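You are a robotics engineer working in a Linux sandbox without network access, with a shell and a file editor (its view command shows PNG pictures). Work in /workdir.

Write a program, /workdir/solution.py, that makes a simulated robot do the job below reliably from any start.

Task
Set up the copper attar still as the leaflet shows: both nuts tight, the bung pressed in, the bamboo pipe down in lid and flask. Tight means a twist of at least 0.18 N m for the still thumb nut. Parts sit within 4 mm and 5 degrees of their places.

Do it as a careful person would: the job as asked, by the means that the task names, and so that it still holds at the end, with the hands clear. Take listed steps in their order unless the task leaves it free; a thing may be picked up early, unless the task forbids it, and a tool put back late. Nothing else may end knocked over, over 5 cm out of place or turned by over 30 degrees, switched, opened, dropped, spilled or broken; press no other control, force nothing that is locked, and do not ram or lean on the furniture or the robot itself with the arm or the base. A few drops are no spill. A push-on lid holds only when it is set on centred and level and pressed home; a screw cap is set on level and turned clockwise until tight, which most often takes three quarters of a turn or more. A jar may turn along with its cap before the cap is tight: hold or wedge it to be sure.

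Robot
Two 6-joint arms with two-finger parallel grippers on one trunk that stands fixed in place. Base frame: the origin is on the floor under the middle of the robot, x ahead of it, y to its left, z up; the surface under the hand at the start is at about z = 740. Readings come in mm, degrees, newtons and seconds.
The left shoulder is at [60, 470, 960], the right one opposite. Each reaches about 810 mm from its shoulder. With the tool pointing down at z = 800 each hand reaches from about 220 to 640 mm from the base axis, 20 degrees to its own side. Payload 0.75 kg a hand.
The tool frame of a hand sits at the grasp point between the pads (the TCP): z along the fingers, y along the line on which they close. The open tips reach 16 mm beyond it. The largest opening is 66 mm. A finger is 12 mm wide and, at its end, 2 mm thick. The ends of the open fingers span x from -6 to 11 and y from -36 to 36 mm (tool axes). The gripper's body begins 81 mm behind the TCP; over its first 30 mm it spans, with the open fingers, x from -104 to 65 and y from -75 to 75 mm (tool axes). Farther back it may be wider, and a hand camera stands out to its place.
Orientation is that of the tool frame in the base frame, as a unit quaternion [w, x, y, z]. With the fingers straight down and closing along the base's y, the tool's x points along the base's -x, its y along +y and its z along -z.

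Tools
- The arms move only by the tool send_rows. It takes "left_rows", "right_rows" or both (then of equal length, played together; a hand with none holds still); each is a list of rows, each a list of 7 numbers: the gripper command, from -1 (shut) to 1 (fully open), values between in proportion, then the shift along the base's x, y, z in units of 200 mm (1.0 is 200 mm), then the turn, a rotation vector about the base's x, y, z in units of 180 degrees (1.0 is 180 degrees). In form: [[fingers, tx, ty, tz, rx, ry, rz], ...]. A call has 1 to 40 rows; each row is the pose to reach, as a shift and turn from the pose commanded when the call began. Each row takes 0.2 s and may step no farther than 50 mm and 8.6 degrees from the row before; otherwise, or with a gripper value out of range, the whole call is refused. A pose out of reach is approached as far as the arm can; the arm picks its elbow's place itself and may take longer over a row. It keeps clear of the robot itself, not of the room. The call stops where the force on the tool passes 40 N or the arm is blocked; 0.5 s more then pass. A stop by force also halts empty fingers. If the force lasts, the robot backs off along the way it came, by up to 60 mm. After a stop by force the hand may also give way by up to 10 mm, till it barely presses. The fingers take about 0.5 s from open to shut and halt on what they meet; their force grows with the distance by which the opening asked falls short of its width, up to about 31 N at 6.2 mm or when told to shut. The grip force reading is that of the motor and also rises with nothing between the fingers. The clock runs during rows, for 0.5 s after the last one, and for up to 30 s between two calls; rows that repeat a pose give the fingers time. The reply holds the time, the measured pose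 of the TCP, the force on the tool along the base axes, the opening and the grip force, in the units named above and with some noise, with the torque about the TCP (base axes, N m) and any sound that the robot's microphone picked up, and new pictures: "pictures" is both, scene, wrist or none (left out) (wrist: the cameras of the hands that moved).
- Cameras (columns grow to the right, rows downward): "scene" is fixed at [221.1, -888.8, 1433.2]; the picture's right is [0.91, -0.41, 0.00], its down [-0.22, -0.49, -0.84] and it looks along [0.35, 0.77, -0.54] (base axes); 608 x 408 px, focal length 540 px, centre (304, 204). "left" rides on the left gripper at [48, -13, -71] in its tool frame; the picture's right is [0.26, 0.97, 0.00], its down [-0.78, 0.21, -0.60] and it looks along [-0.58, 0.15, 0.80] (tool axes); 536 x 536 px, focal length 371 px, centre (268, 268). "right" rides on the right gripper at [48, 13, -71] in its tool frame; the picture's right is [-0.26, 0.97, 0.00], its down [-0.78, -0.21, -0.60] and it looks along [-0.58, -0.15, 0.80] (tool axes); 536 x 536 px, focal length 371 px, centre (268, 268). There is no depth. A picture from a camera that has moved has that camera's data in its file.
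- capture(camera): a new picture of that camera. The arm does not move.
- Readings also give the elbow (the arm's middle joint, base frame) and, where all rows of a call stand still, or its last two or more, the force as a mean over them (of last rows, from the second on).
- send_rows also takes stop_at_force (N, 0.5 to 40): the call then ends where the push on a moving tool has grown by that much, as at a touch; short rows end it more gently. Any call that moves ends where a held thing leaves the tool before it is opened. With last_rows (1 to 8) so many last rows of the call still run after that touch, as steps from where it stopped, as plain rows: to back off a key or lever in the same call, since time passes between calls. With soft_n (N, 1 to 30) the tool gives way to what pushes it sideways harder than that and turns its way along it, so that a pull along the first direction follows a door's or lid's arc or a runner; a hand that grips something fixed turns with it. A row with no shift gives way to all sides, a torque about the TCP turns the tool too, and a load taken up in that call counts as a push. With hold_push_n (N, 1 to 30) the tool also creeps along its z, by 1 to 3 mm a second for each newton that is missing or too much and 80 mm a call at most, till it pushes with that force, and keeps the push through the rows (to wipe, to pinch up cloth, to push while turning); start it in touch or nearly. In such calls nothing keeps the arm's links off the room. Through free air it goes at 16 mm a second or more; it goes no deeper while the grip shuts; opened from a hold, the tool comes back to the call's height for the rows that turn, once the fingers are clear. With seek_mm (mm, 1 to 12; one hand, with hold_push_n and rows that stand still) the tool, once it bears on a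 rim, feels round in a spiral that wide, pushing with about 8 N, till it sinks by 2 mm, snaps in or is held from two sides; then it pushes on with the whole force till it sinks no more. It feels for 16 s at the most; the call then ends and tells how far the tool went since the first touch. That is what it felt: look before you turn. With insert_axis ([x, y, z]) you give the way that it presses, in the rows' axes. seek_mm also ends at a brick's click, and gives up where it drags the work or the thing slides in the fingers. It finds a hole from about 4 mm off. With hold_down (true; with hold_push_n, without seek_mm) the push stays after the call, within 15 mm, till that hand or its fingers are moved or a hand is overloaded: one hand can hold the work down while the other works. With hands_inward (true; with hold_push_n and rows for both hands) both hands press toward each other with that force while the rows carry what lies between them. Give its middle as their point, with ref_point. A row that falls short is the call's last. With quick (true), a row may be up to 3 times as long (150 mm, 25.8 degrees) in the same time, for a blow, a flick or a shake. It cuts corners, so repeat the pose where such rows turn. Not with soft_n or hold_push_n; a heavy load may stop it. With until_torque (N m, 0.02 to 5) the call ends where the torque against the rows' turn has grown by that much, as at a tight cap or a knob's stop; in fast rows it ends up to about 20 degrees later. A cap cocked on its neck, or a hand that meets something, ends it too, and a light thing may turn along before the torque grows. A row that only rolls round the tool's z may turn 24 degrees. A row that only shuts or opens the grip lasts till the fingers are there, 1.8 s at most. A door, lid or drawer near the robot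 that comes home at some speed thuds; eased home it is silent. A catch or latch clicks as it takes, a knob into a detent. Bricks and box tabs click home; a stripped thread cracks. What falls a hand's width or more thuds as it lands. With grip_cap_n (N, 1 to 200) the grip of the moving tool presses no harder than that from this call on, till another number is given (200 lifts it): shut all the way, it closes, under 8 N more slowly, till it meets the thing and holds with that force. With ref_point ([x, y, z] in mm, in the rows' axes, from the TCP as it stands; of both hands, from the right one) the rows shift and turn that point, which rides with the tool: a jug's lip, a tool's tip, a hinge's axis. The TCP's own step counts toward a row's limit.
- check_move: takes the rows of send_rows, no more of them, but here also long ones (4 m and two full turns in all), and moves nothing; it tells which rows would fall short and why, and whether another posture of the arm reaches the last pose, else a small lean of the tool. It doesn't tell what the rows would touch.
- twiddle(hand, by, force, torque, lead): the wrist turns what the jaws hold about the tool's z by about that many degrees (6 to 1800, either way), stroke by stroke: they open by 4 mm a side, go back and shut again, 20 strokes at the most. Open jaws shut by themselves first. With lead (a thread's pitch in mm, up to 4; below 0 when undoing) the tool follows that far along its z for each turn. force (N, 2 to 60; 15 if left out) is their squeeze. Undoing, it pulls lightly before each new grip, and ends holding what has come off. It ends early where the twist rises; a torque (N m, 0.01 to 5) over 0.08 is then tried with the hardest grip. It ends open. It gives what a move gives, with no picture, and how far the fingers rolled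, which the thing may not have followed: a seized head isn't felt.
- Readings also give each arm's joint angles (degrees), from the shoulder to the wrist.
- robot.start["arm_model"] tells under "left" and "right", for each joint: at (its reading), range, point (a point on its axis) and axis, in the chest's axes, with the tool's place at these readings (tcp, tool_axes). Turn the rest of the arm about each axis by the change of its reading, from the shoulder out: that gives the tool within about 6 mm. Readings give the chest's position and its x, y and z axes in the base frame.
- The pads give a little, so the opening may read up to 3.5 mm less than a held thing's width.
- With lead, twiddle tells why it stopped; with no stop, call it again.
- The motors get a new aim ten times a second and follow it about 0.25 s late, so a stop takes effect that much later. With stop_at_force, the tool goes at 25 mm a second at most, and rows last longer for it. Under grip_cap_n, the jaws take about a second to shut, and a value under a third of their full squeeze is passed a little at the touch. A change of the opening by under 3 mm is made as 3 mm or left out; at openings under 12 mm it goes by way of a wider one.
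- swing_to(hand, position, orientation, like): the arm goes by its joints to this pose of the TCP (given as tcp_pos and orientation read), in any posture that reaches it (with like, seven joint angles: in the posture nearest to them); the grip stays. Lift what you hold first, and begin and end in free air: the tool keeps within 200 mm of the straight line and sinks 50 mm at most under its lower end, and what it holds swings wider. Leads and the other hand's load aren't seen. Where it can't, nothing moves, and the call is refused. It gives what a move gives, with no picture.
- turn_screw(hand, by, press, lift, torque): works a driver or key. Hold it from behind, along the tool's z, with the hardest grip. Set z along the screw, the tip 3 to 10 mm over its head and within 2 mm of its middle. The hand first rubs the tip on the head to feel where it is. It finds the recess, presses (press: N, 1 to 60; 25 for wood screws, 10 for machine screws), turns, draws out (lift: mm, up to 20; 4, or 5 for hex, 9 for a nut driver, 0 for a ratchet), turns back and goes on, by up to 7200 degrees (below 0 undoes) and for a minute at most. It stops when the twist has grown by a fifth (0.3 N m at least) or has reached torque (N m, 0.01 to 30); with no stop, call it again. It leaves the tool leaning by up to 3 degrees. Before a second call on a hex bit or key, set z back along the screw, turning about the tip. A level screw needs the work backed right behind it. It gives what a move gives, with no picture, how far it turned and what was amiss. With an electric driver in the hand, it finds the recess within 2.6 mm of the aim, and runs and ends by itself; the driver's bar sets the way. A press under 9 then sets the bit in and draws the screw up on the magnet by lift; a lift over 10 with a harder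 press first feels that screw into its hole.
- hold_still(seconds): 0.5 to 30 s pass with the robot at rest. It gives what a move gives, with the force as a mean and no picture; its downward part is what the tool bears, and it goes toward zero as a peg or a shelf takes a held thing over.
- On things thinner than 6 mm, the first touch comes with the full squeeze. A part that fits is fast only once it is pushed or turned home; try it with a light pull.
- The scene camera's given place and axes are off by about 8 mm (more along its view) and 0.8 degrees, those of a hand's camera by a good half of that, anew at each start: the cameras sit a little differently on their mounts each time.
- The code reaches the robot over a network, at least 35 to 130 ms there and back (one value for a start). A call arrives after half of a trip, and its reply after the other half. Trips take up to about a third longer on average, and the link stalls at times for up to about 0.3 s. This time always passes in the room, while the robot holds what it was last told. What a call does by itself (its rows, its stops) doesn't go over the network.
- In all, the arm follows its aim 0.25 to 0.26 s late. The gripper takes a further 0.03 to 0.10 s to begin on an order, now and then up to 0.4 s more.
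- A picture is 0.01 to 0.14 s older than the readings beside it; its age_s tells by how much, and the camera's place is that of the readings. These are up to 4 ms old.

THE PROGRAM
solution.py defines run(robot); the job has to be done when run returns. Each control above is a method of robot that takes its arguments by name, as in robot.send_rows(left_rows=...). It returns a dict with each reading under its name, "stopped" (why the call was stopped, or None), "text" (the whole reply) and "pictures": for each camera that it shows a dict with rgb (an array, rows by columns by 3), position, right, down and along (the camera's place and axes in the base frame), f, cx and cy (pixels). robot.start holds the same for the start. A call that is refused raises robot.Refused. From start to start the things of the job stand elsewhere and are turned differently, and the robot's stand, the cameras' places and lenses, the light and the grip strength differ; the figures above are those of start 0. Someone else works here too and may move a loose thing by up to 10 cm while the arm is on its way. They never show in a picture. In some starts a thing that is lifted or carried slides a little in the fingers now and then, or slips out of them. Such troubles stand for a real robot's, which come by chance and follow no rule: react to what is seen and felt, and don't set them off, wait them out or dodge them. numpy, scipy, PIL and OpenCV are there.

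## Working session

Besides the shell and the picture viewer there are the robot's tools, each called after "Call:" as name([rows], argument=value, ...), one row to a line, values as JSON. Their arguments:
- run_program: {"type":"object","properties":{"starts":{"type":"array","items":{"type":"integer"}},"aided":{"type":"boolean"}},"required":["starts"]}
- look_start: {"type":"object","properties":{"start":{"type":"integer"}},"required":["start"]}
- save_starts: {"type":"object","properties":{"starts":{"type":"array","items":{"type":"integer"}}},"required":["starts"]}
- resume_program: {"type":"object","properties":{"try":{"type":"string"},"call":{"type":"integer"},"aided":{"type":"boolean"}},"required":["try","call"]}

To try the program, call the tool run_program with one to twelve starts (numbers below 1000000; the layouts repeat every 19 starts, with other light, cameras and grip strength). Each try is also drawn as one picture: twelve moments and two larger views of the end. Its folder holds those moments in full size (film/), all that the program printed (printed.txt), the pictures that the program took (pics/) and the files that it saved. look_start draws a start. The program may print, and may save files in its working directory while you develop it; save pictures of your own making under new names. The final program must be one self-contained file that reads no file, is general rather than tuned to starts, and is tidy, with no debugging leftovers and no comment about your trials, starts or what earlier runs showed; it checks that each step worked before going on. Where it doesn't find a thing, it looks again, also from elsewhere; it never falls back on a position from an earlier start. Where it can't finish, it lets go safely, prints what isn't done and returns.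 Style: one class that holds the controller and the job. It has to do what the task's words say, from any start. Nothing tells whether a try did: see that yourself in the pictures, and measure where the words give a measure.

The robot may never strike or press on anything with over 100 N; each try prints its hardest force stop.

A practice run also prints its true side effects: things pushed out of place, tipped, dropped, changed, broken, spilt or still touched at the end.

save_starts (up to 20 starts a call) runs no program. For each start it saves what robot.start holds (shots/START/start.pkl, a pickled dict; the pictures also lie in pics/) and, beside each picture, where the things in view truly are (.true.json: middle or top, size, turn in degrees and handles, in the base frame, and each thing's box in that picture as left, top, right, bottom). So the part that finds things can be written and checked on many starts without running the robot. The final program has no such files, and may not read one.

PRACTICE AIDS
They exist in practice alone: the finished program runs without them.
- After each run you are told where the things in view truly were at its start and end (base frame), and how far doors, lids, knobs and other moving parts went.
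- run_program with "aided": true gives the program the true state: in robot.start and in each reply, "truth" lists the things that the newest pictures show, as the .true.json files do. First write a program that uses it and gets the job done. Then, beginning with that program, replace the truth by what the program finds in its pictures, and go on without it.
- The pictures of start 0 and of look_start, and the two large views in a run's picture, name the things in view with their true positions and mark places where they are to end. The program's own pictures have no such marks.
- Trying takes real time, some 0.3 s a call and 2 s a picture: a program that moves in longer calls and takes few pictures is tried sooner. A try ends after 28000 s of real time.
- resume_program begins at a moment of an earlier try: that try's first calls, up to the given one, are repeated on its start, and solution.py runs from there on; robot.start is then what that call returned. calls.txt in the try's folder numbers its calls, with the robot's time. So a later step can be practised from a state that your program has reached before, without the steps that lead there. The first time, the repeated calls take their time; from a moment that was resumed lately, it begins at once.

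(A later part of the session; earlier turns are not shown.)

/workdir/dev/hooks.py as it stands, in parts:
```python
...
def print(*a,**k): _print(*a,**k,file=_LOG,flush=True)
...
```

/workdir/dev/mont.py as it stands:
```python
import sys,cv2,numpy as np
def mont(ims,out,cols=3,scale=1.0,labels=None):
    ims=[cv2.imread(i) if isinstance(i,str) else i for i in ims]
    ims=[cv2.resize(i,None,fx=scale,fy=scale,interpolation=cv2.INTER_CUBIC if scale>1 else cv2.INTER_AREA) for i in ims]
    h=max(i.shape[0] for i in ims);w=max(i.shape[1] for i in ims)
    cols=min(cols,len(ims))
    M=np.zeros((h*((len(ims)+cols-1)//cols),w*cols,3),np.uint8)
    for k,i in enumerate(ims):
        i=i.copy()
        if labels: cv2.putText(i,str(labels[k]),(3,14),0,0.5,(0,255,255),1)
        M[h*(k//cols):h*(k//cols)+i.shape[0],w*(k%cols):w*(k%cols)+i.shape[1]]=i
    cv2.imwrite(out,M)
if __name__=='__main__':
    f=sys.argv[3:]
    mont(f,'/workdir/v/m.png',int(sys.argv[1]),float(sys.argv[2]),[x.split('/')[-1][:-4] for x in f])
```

View /workdir/v/m239a.png

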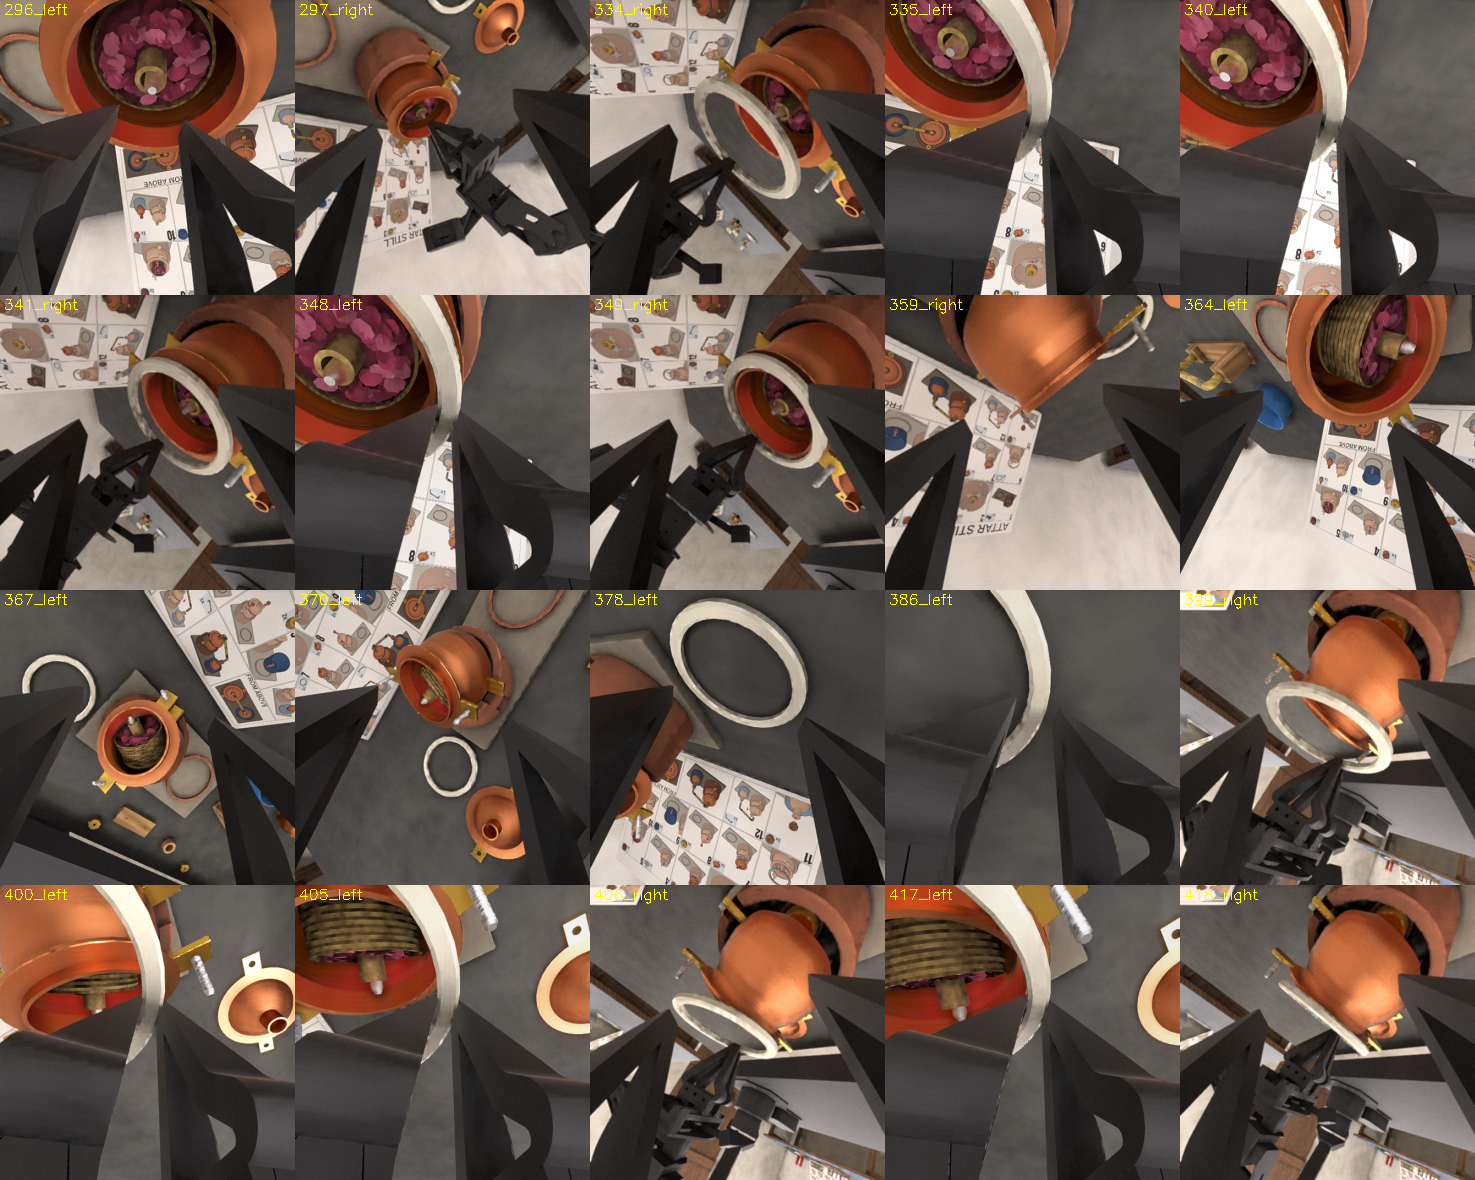

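View /workdir/v/m239b.png

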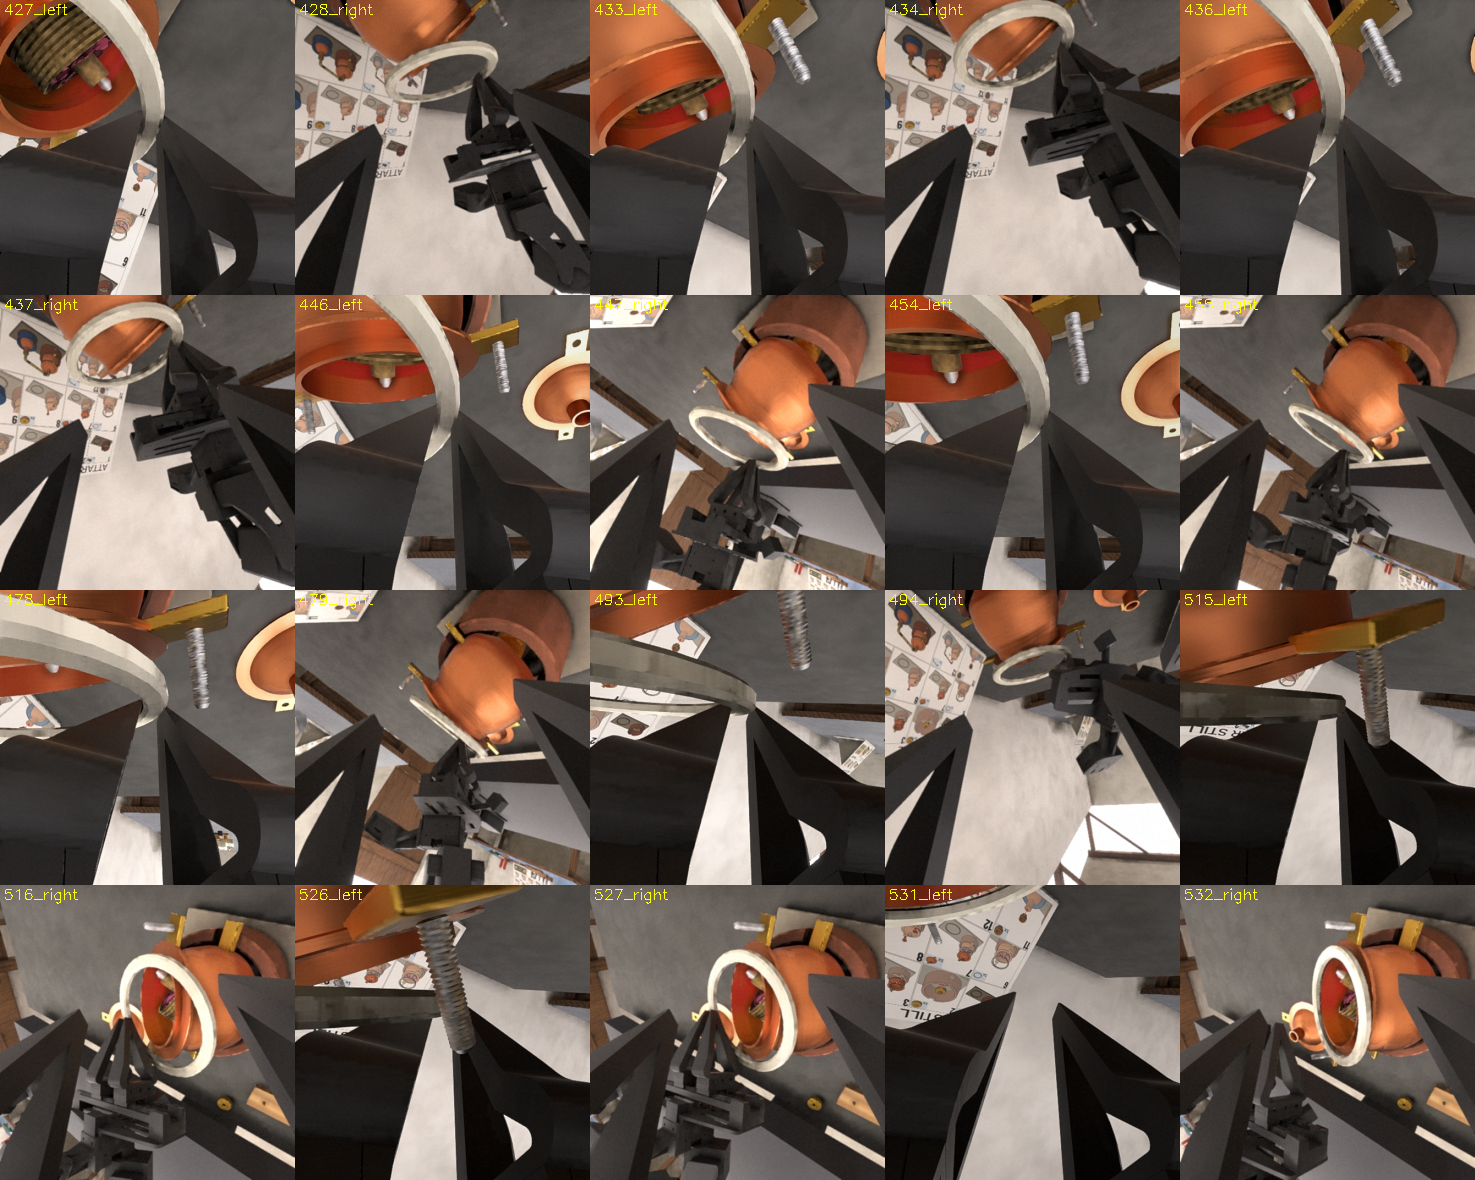

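```bash
cd /workdir; grep -n "def let_go" -A32 src/h_class_work.py; cat > solution.py <<'E'
def run(robot):
    print(robot.start["text"])
    for camera in ("left", "right", "scene"):
        robot.capture(camera=camera)
E
```

```text
153:    def let_go(self, arm, opening=0.0):
154-        gap = self.reading(arm, "finger_gap")
155-        arm.held = None
156-        self.set_fingers(arm, gap + 4)
157-        self.set_fingers(arm, max(opening, gap + 10))
158-        self.rise(arm, 50)
159-
160-    def stack(self, name, without=None):
161-        """A part, with those that shift along with it."""
162-        mates = [part for stack in STACKS if name in stack for part in stack]
163-        return [name] + [part for part in mates if part in self.built and part not in (name, without)]
164-
165-    def track(self, views, name, spread):
166-        """Sees where a part of the closed pot is now; the others have slid along with it."""
167-        before = self.things[name].pose
168-        score = self.refit(views, [name], spread)
169-        moved = (self.things[name].pose - before)[:2, 3]
170-        if score < SEEN + 0.1 or length(moved) > 3 * spread[X]:
171-            self.things[name].pose = before
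172-            raise RuntimeError(f"the {name} isn't where it was")
173-        for part in {*self.stack("pot"), "lid"} - {name}:
174-            self.things[part].pose = shift(*moved) @ self.things[part].pose
175-
176-    def follow_lid(self):
177-        """Takes the closed pot's pose from its lid, which shows far better."""
178-        pot = self.things["pot"].pose
179-        moved = facing_like(self.things["lid"].pose @ inverse(SEATS["lid"].at), pot) @ inverse(pot)
180-        for name in self.stack("pot"):
181-            self.things[name].pose = moved @ self.things[name].pose
182-        self.things["ring"].pose = self.seat_pose("ring")
183-
184-    def fit_base(self, views, name):
185-        """Sees where the things are that a part goes onto."""
```

Call:
resume_program(try="074_start239", call=310)

```text
start 239: the program ran to its end; ended at 557 s after 3 calls; force stops 1, the hardest at 74 N; side effects: none; picture: runs/075_start239/film.png
truly, at the start (base frame, mm): clay stove middle [430.0, -57.0, 787.0], turned -93.0 degrees; spirit burner middle [268.0, 477.0, 757.0], turned -149.0 degrees; still pot middle [482.0, 221.0, 800.0], turned -91.0 degrees; steam sieve middle [503.0, 438.0, 785.0], turned -147.0 degrees; petal basket middle [326.0, 376.0, 770.0], turned -4.0 degrees; sealing ring middle [253.0, 56.0, 744.0], turned 179.0 degrees; still lid middle [275.0, 218.0, 766.0], turned 0.0 degrees; cooling tub middle [551.0, -333.0, 772.0], turned -33.0 degrees; bamboo pipe middle [391.0, -384.0, 811.0], turned -107.0 degrees; still thumb nut middle [214.0, -341.0, 748.0], turned 0.0 degrees; still thumb nut middle [213.0, -33.0, 748.0], turned -100.0 degrees; cork bung middle [251.0, -238.0, 752.0], turned -94.0 degrees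; nut holder middle [260.0, -115.0, 750.0], turned -90.0 degrees; pipe holder middle [391.0, -384.0, 782.0], turned -107.0 degrees; leaflet middle [708.0, 34.0, 873.0], turned -98.0 degrees
truly, at the end (base frame, mm): clay stove middle [430.0, -56.0, 787.0], turned -94.0 degrees; spirit burner middle [434.0, 28.0, 772.0], turned -43.0 degrees; still pot middle [432.0, 43.0, 857.0], turned -85.0 degrees; steam sieve middle [435.0, 48.0, 840.0], turned -102.0 degrees; petal basket middle [439.0, 52.0, 842.0], turned -125.0 degrees; sealing ring middle [428.0, 109.0, 836.0], turned 16.0 degrees; still lid middle [275.0, 218.0, 766.0], turned 0.0 degrees; cooling tub middle [551.0, -333.0, 772.0], turned -33.0 degrees; still thumb nut middle [213.0, -33.0, 748.0], turned -100.0 degrees; cork bung middle [251.0, -238.0, 752.0], turned -94.0 degrees; leaflet middle [708.0, 34.0, 873.0], turned -98.0 degrees; nut holder middle [260.0, -115.0, 750.0], turned -90.0 degrees; pipe holder middle [391.0, -384.0, 782.0], turned -107.0 degrees
time_s: 557.0
left_tcp_pos: [445.7, 87.5, 915.9]
left_orientation: [0.082, 0.08, 0.993, -0.012]
left_wrist_force: [-4.1, 3.6, 1.3]
left_mean force: [2.29, -2.41, 4.74]
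left_torque: [-0.09, -0.03, 0.05]
left_finger_gap: 12.9
left_finger_force: 0.1
left_joint angles: [46.7, 35.1, 0.0, 66.1, -5.6, 71.0, 38.8]
left_elbow: [212.3, 308.9, 1171.0]
right_tcp_pos: [418.5, -63.0, 970.7]
right_orientation: [-0.354, 0.791, -0.464, 0.185]
right_wrist_force: [-1.8, 0.0, -1.3]
right_mean force: [-2.01, -3.94, 1.54]
right_torque: [-0.02, -0.02, -0.07]
right_finger_gap: 66.0
right_finger_force: 0.1
right_joint angles: [54.6, 14.6, 0.0, 100.7, -40.8, 25.6, -33.5]
right_elbow: [136.9, -361.0, 1235.0]
left joints allow a turn about the tool's z of: [210.0, -130.0]
chest position: [0.2, 0.0, 960.2]
chest axes: [[1.0, 0.0, 0.0], [0.0, 1.0, 0.0], [0.0, 0.0, 1.0]]
stops so far: 1, the hardest at 74 N
stopped in row 3 (left hand): the force on the tool passed its limit at 74 N (the readings are from after the stop); the commanded pose is now the measured one
```

```bash
cd /workdir; cp solution.py dev/probe_print.py; cp bak/final_073.py solution.py; ls -t runs | head -3
```

```text
075_start239
074_start235
074_start236
```

```bash
cd /workdir; ls runs/075_start239/pics; for f in runs/074_start239/pics/{340_left,348_left}.json $(ls runs/075_start239/pics/*left.json | tail -1); do cat $f | tr -d ' \n' | cut -c1-400; echo; done; python3 dev/mont.py 2 1.3 runs/074_start239/pics/{348_left,349_right}.png $(ls runs/075_start239/pics/*left.png | tail -1) $(ls runs/075_start239/pics/*right.png | tail -1); grep -n '"ring"' src/b_parts.py src/e_job_data.py | cut -c1-220; grep -n '"pot"' -A8 src/b_parts.py | head -30
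```

```text
352_left.json
352_left.png
353_right.json
353_right.png
354_scene.json
354_scene.png
{"position":[386.4,84.5,982.7],"right":[-0.0982,0.9944,-0.041],"down":[0.7009,0.0984,0.7065],"along":[0.7065,0.0406,-0.7065],"f":371.1,"cx":268.0,"cy":268.0,"age_s":0.041}

{"position":[387.7,86.7,972.9],"right":[-0.0945,0.9946,-0.0425],"down":[0.699,0.0968,0.7086],"along":[0.7088,0.0372,-0.7044],"f":371.1,"cx":268.0,"cy":268.0,"age_s":0.026}

{"position":[386.5,85.5,978.5],"right":[-0.0917,0.9944,-0.0526],"down":[0.6928,0.1015,0.714],"along":[0.7153,0.0291,-0.6982],"f":371.1,"cx":268.0,"cy":268.0,"age_s":0.028}

src/e_job_data.py:10:LANDMARKS = ("stove", "lid", "pot", "tub", "flask", "basket", "ring")
src/e_job_data.py:85:    "ring": seat("pot", shift(z=93.2), 6.5, 1.4, top=20, short=4.2),
src/e_job_data.py:96:STACKS = (("pot", "sieve", "basket", "ring", *NUTS), ("flask", "bung"))
```

View /workdir/v/m.png

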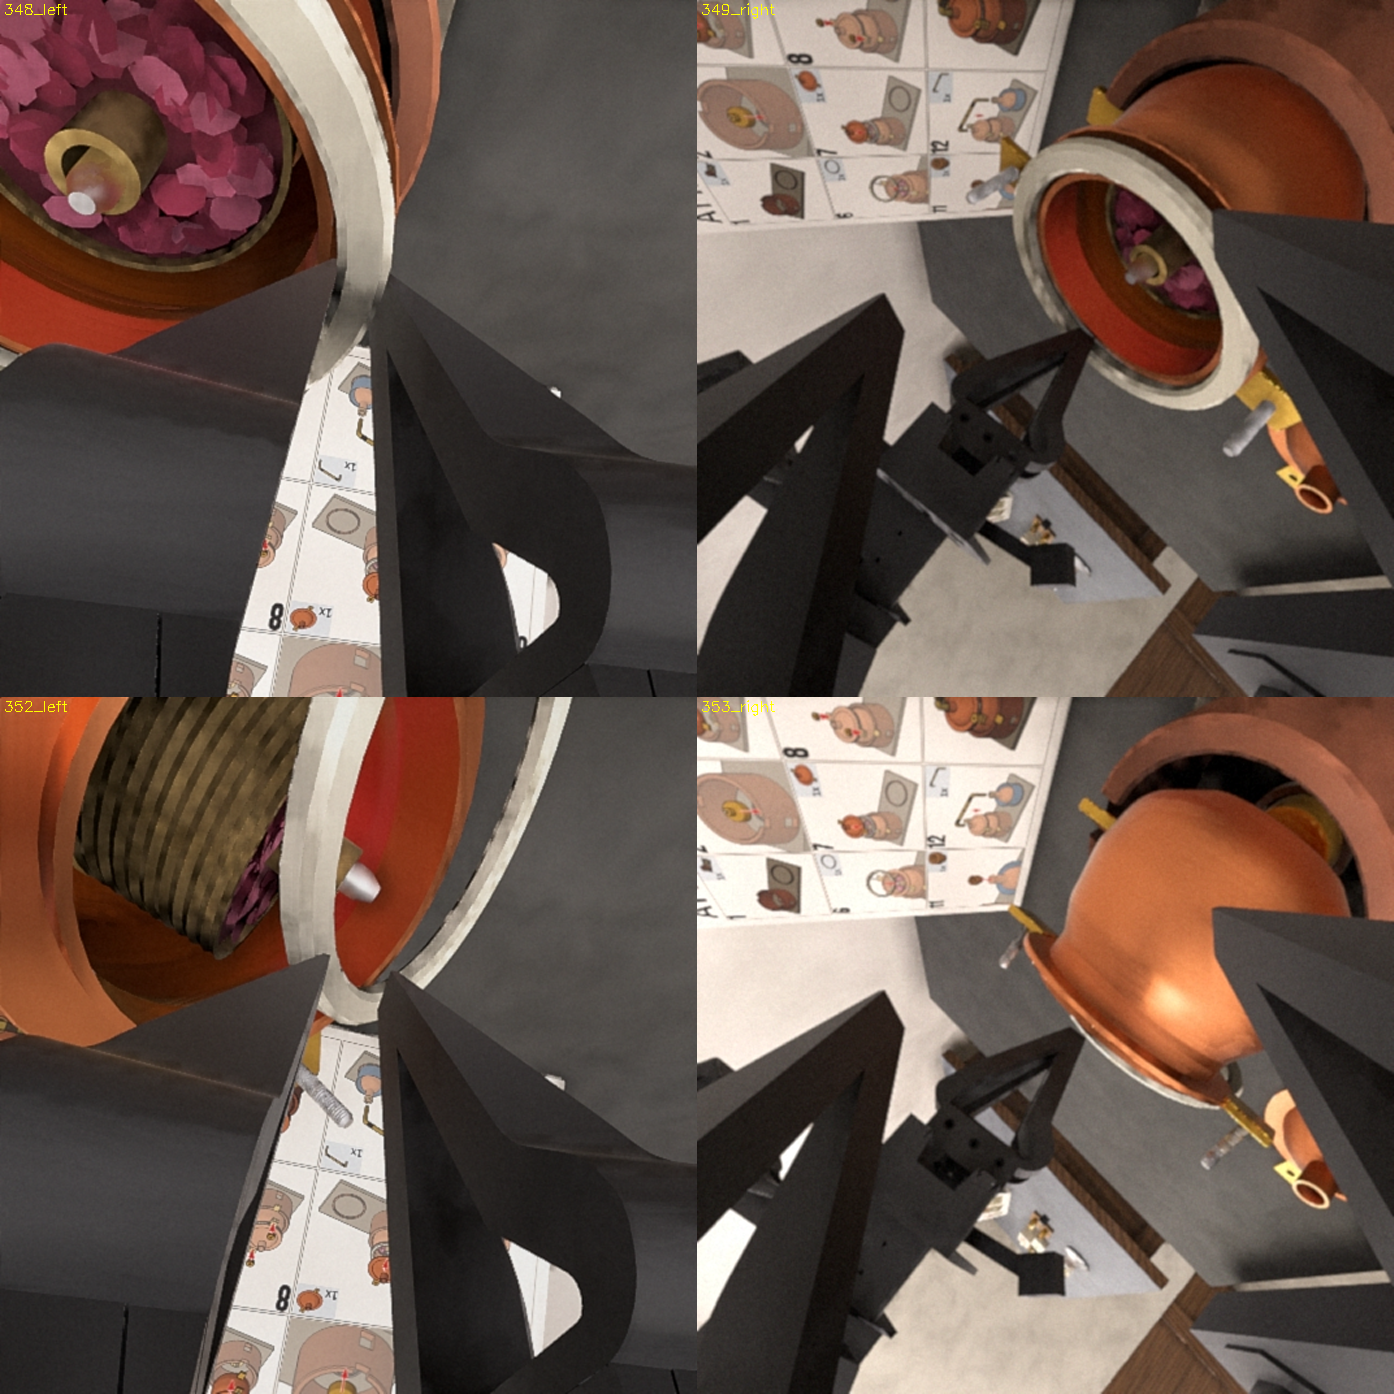

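```bash
cd /workdir; cmp solution.py bak/final_073.py && echo restored; f=""; for s in 235 238 241 242; do for p in $(ls runs/074_start$s/pics | grep png | sort -n | tail -3); do f="$f runs/074_start$s/pics/$p"; done; done; python3 dev/mont.py 3 0.85 $f
```

```text
restored
```

View /workdir/v/m.png

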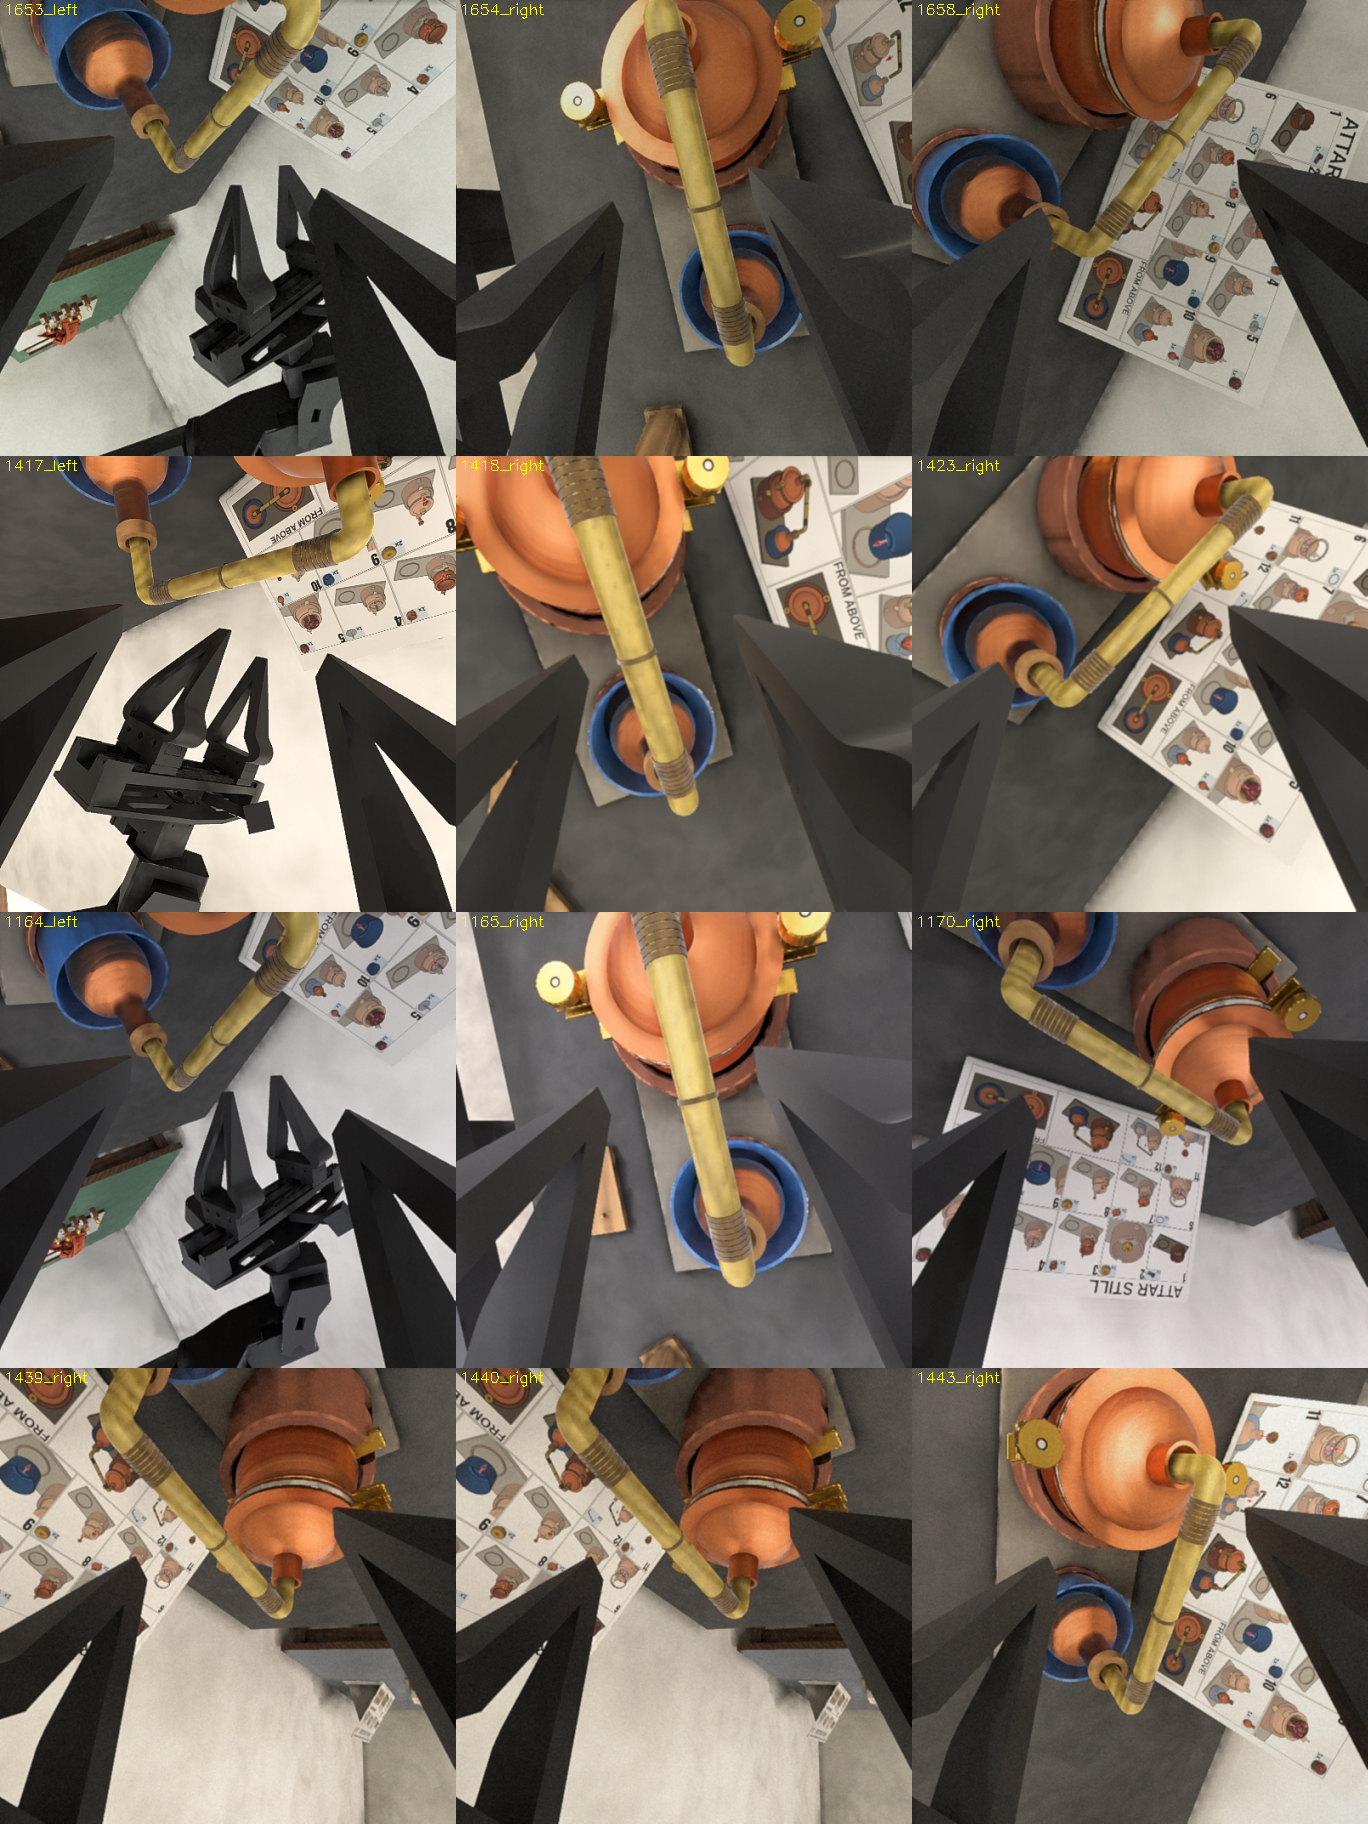

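```bash
cd /workdir; f=""; for p in $(ls runs/074_start238/pics | grep png | sort -n | tail -23 | head -20); do f="$f runs/074_start238/pics/$p"; done; python3 dev/mont.py 5 0.6 $f; cmp solution.py bak/final_073.py && echo "solution.py is the tested file"
```

```text
solution.py is the tested file
```

View /workdir/v/m.png

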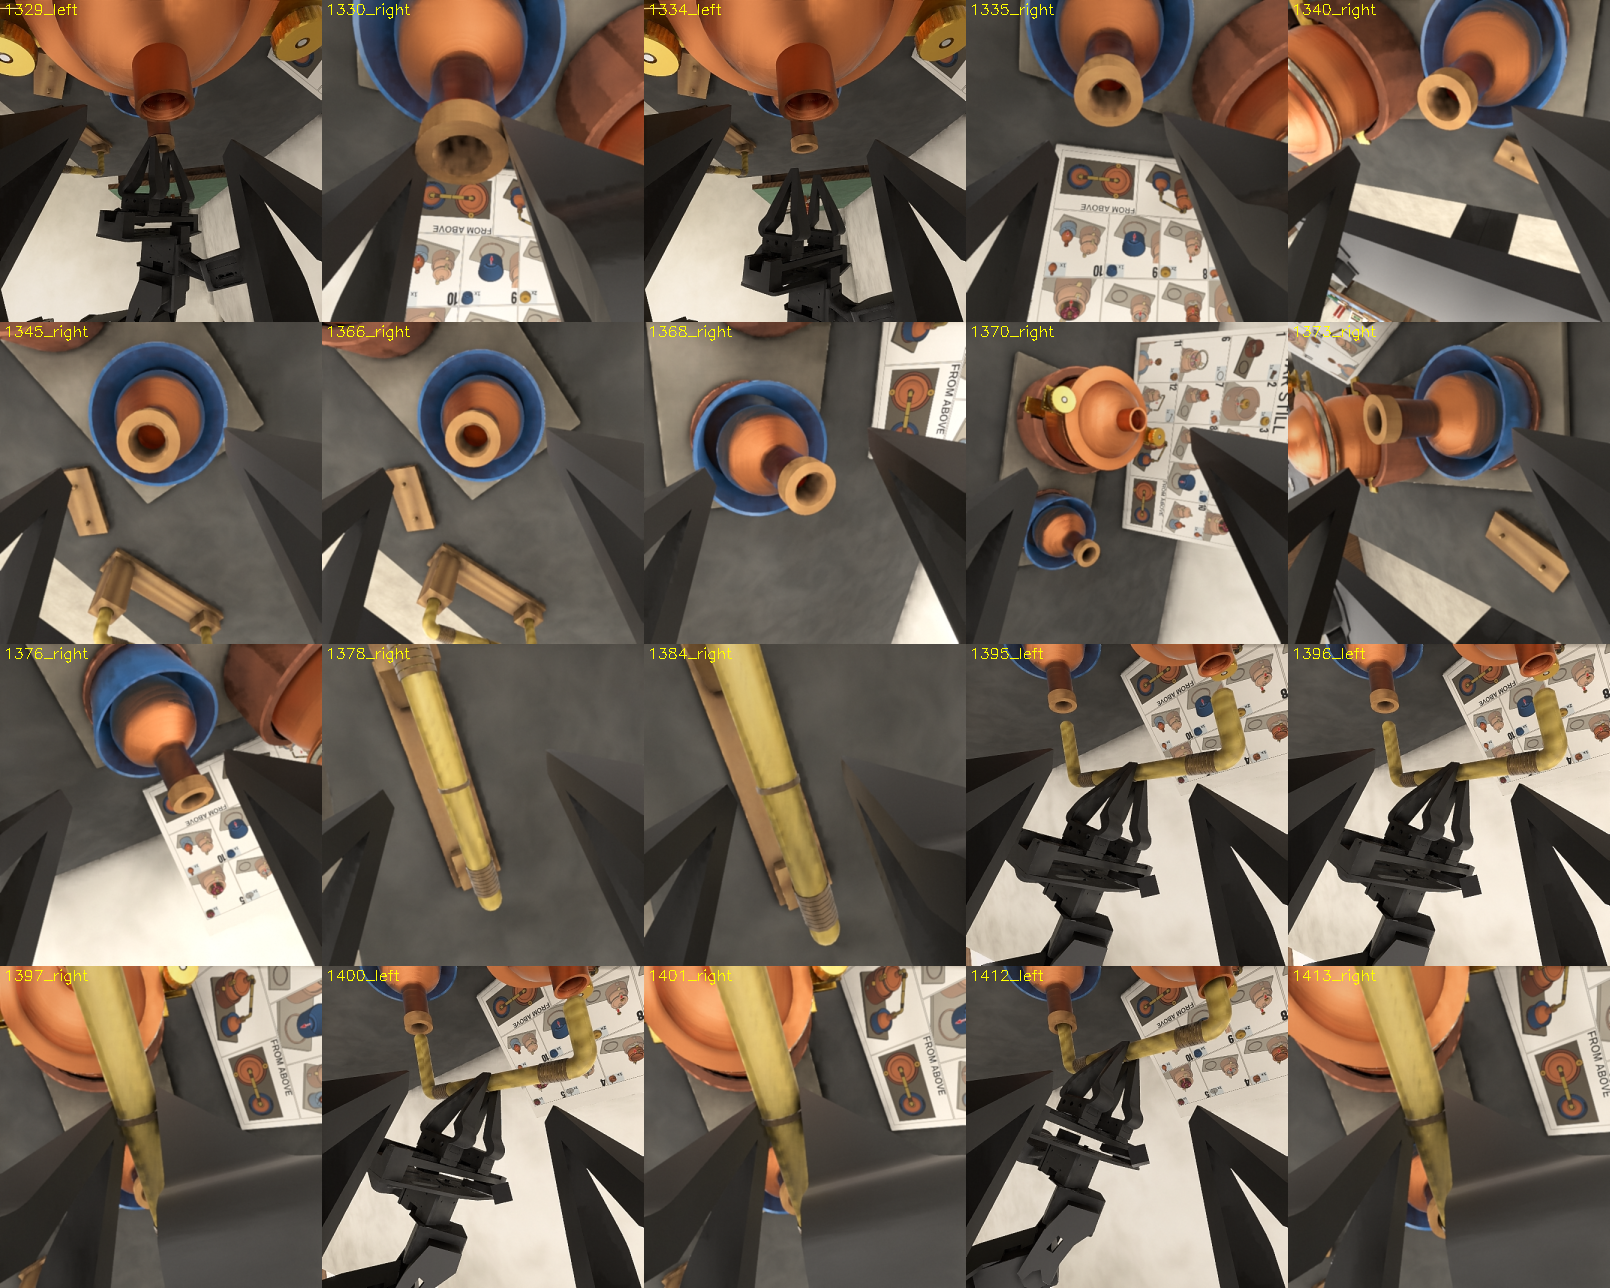

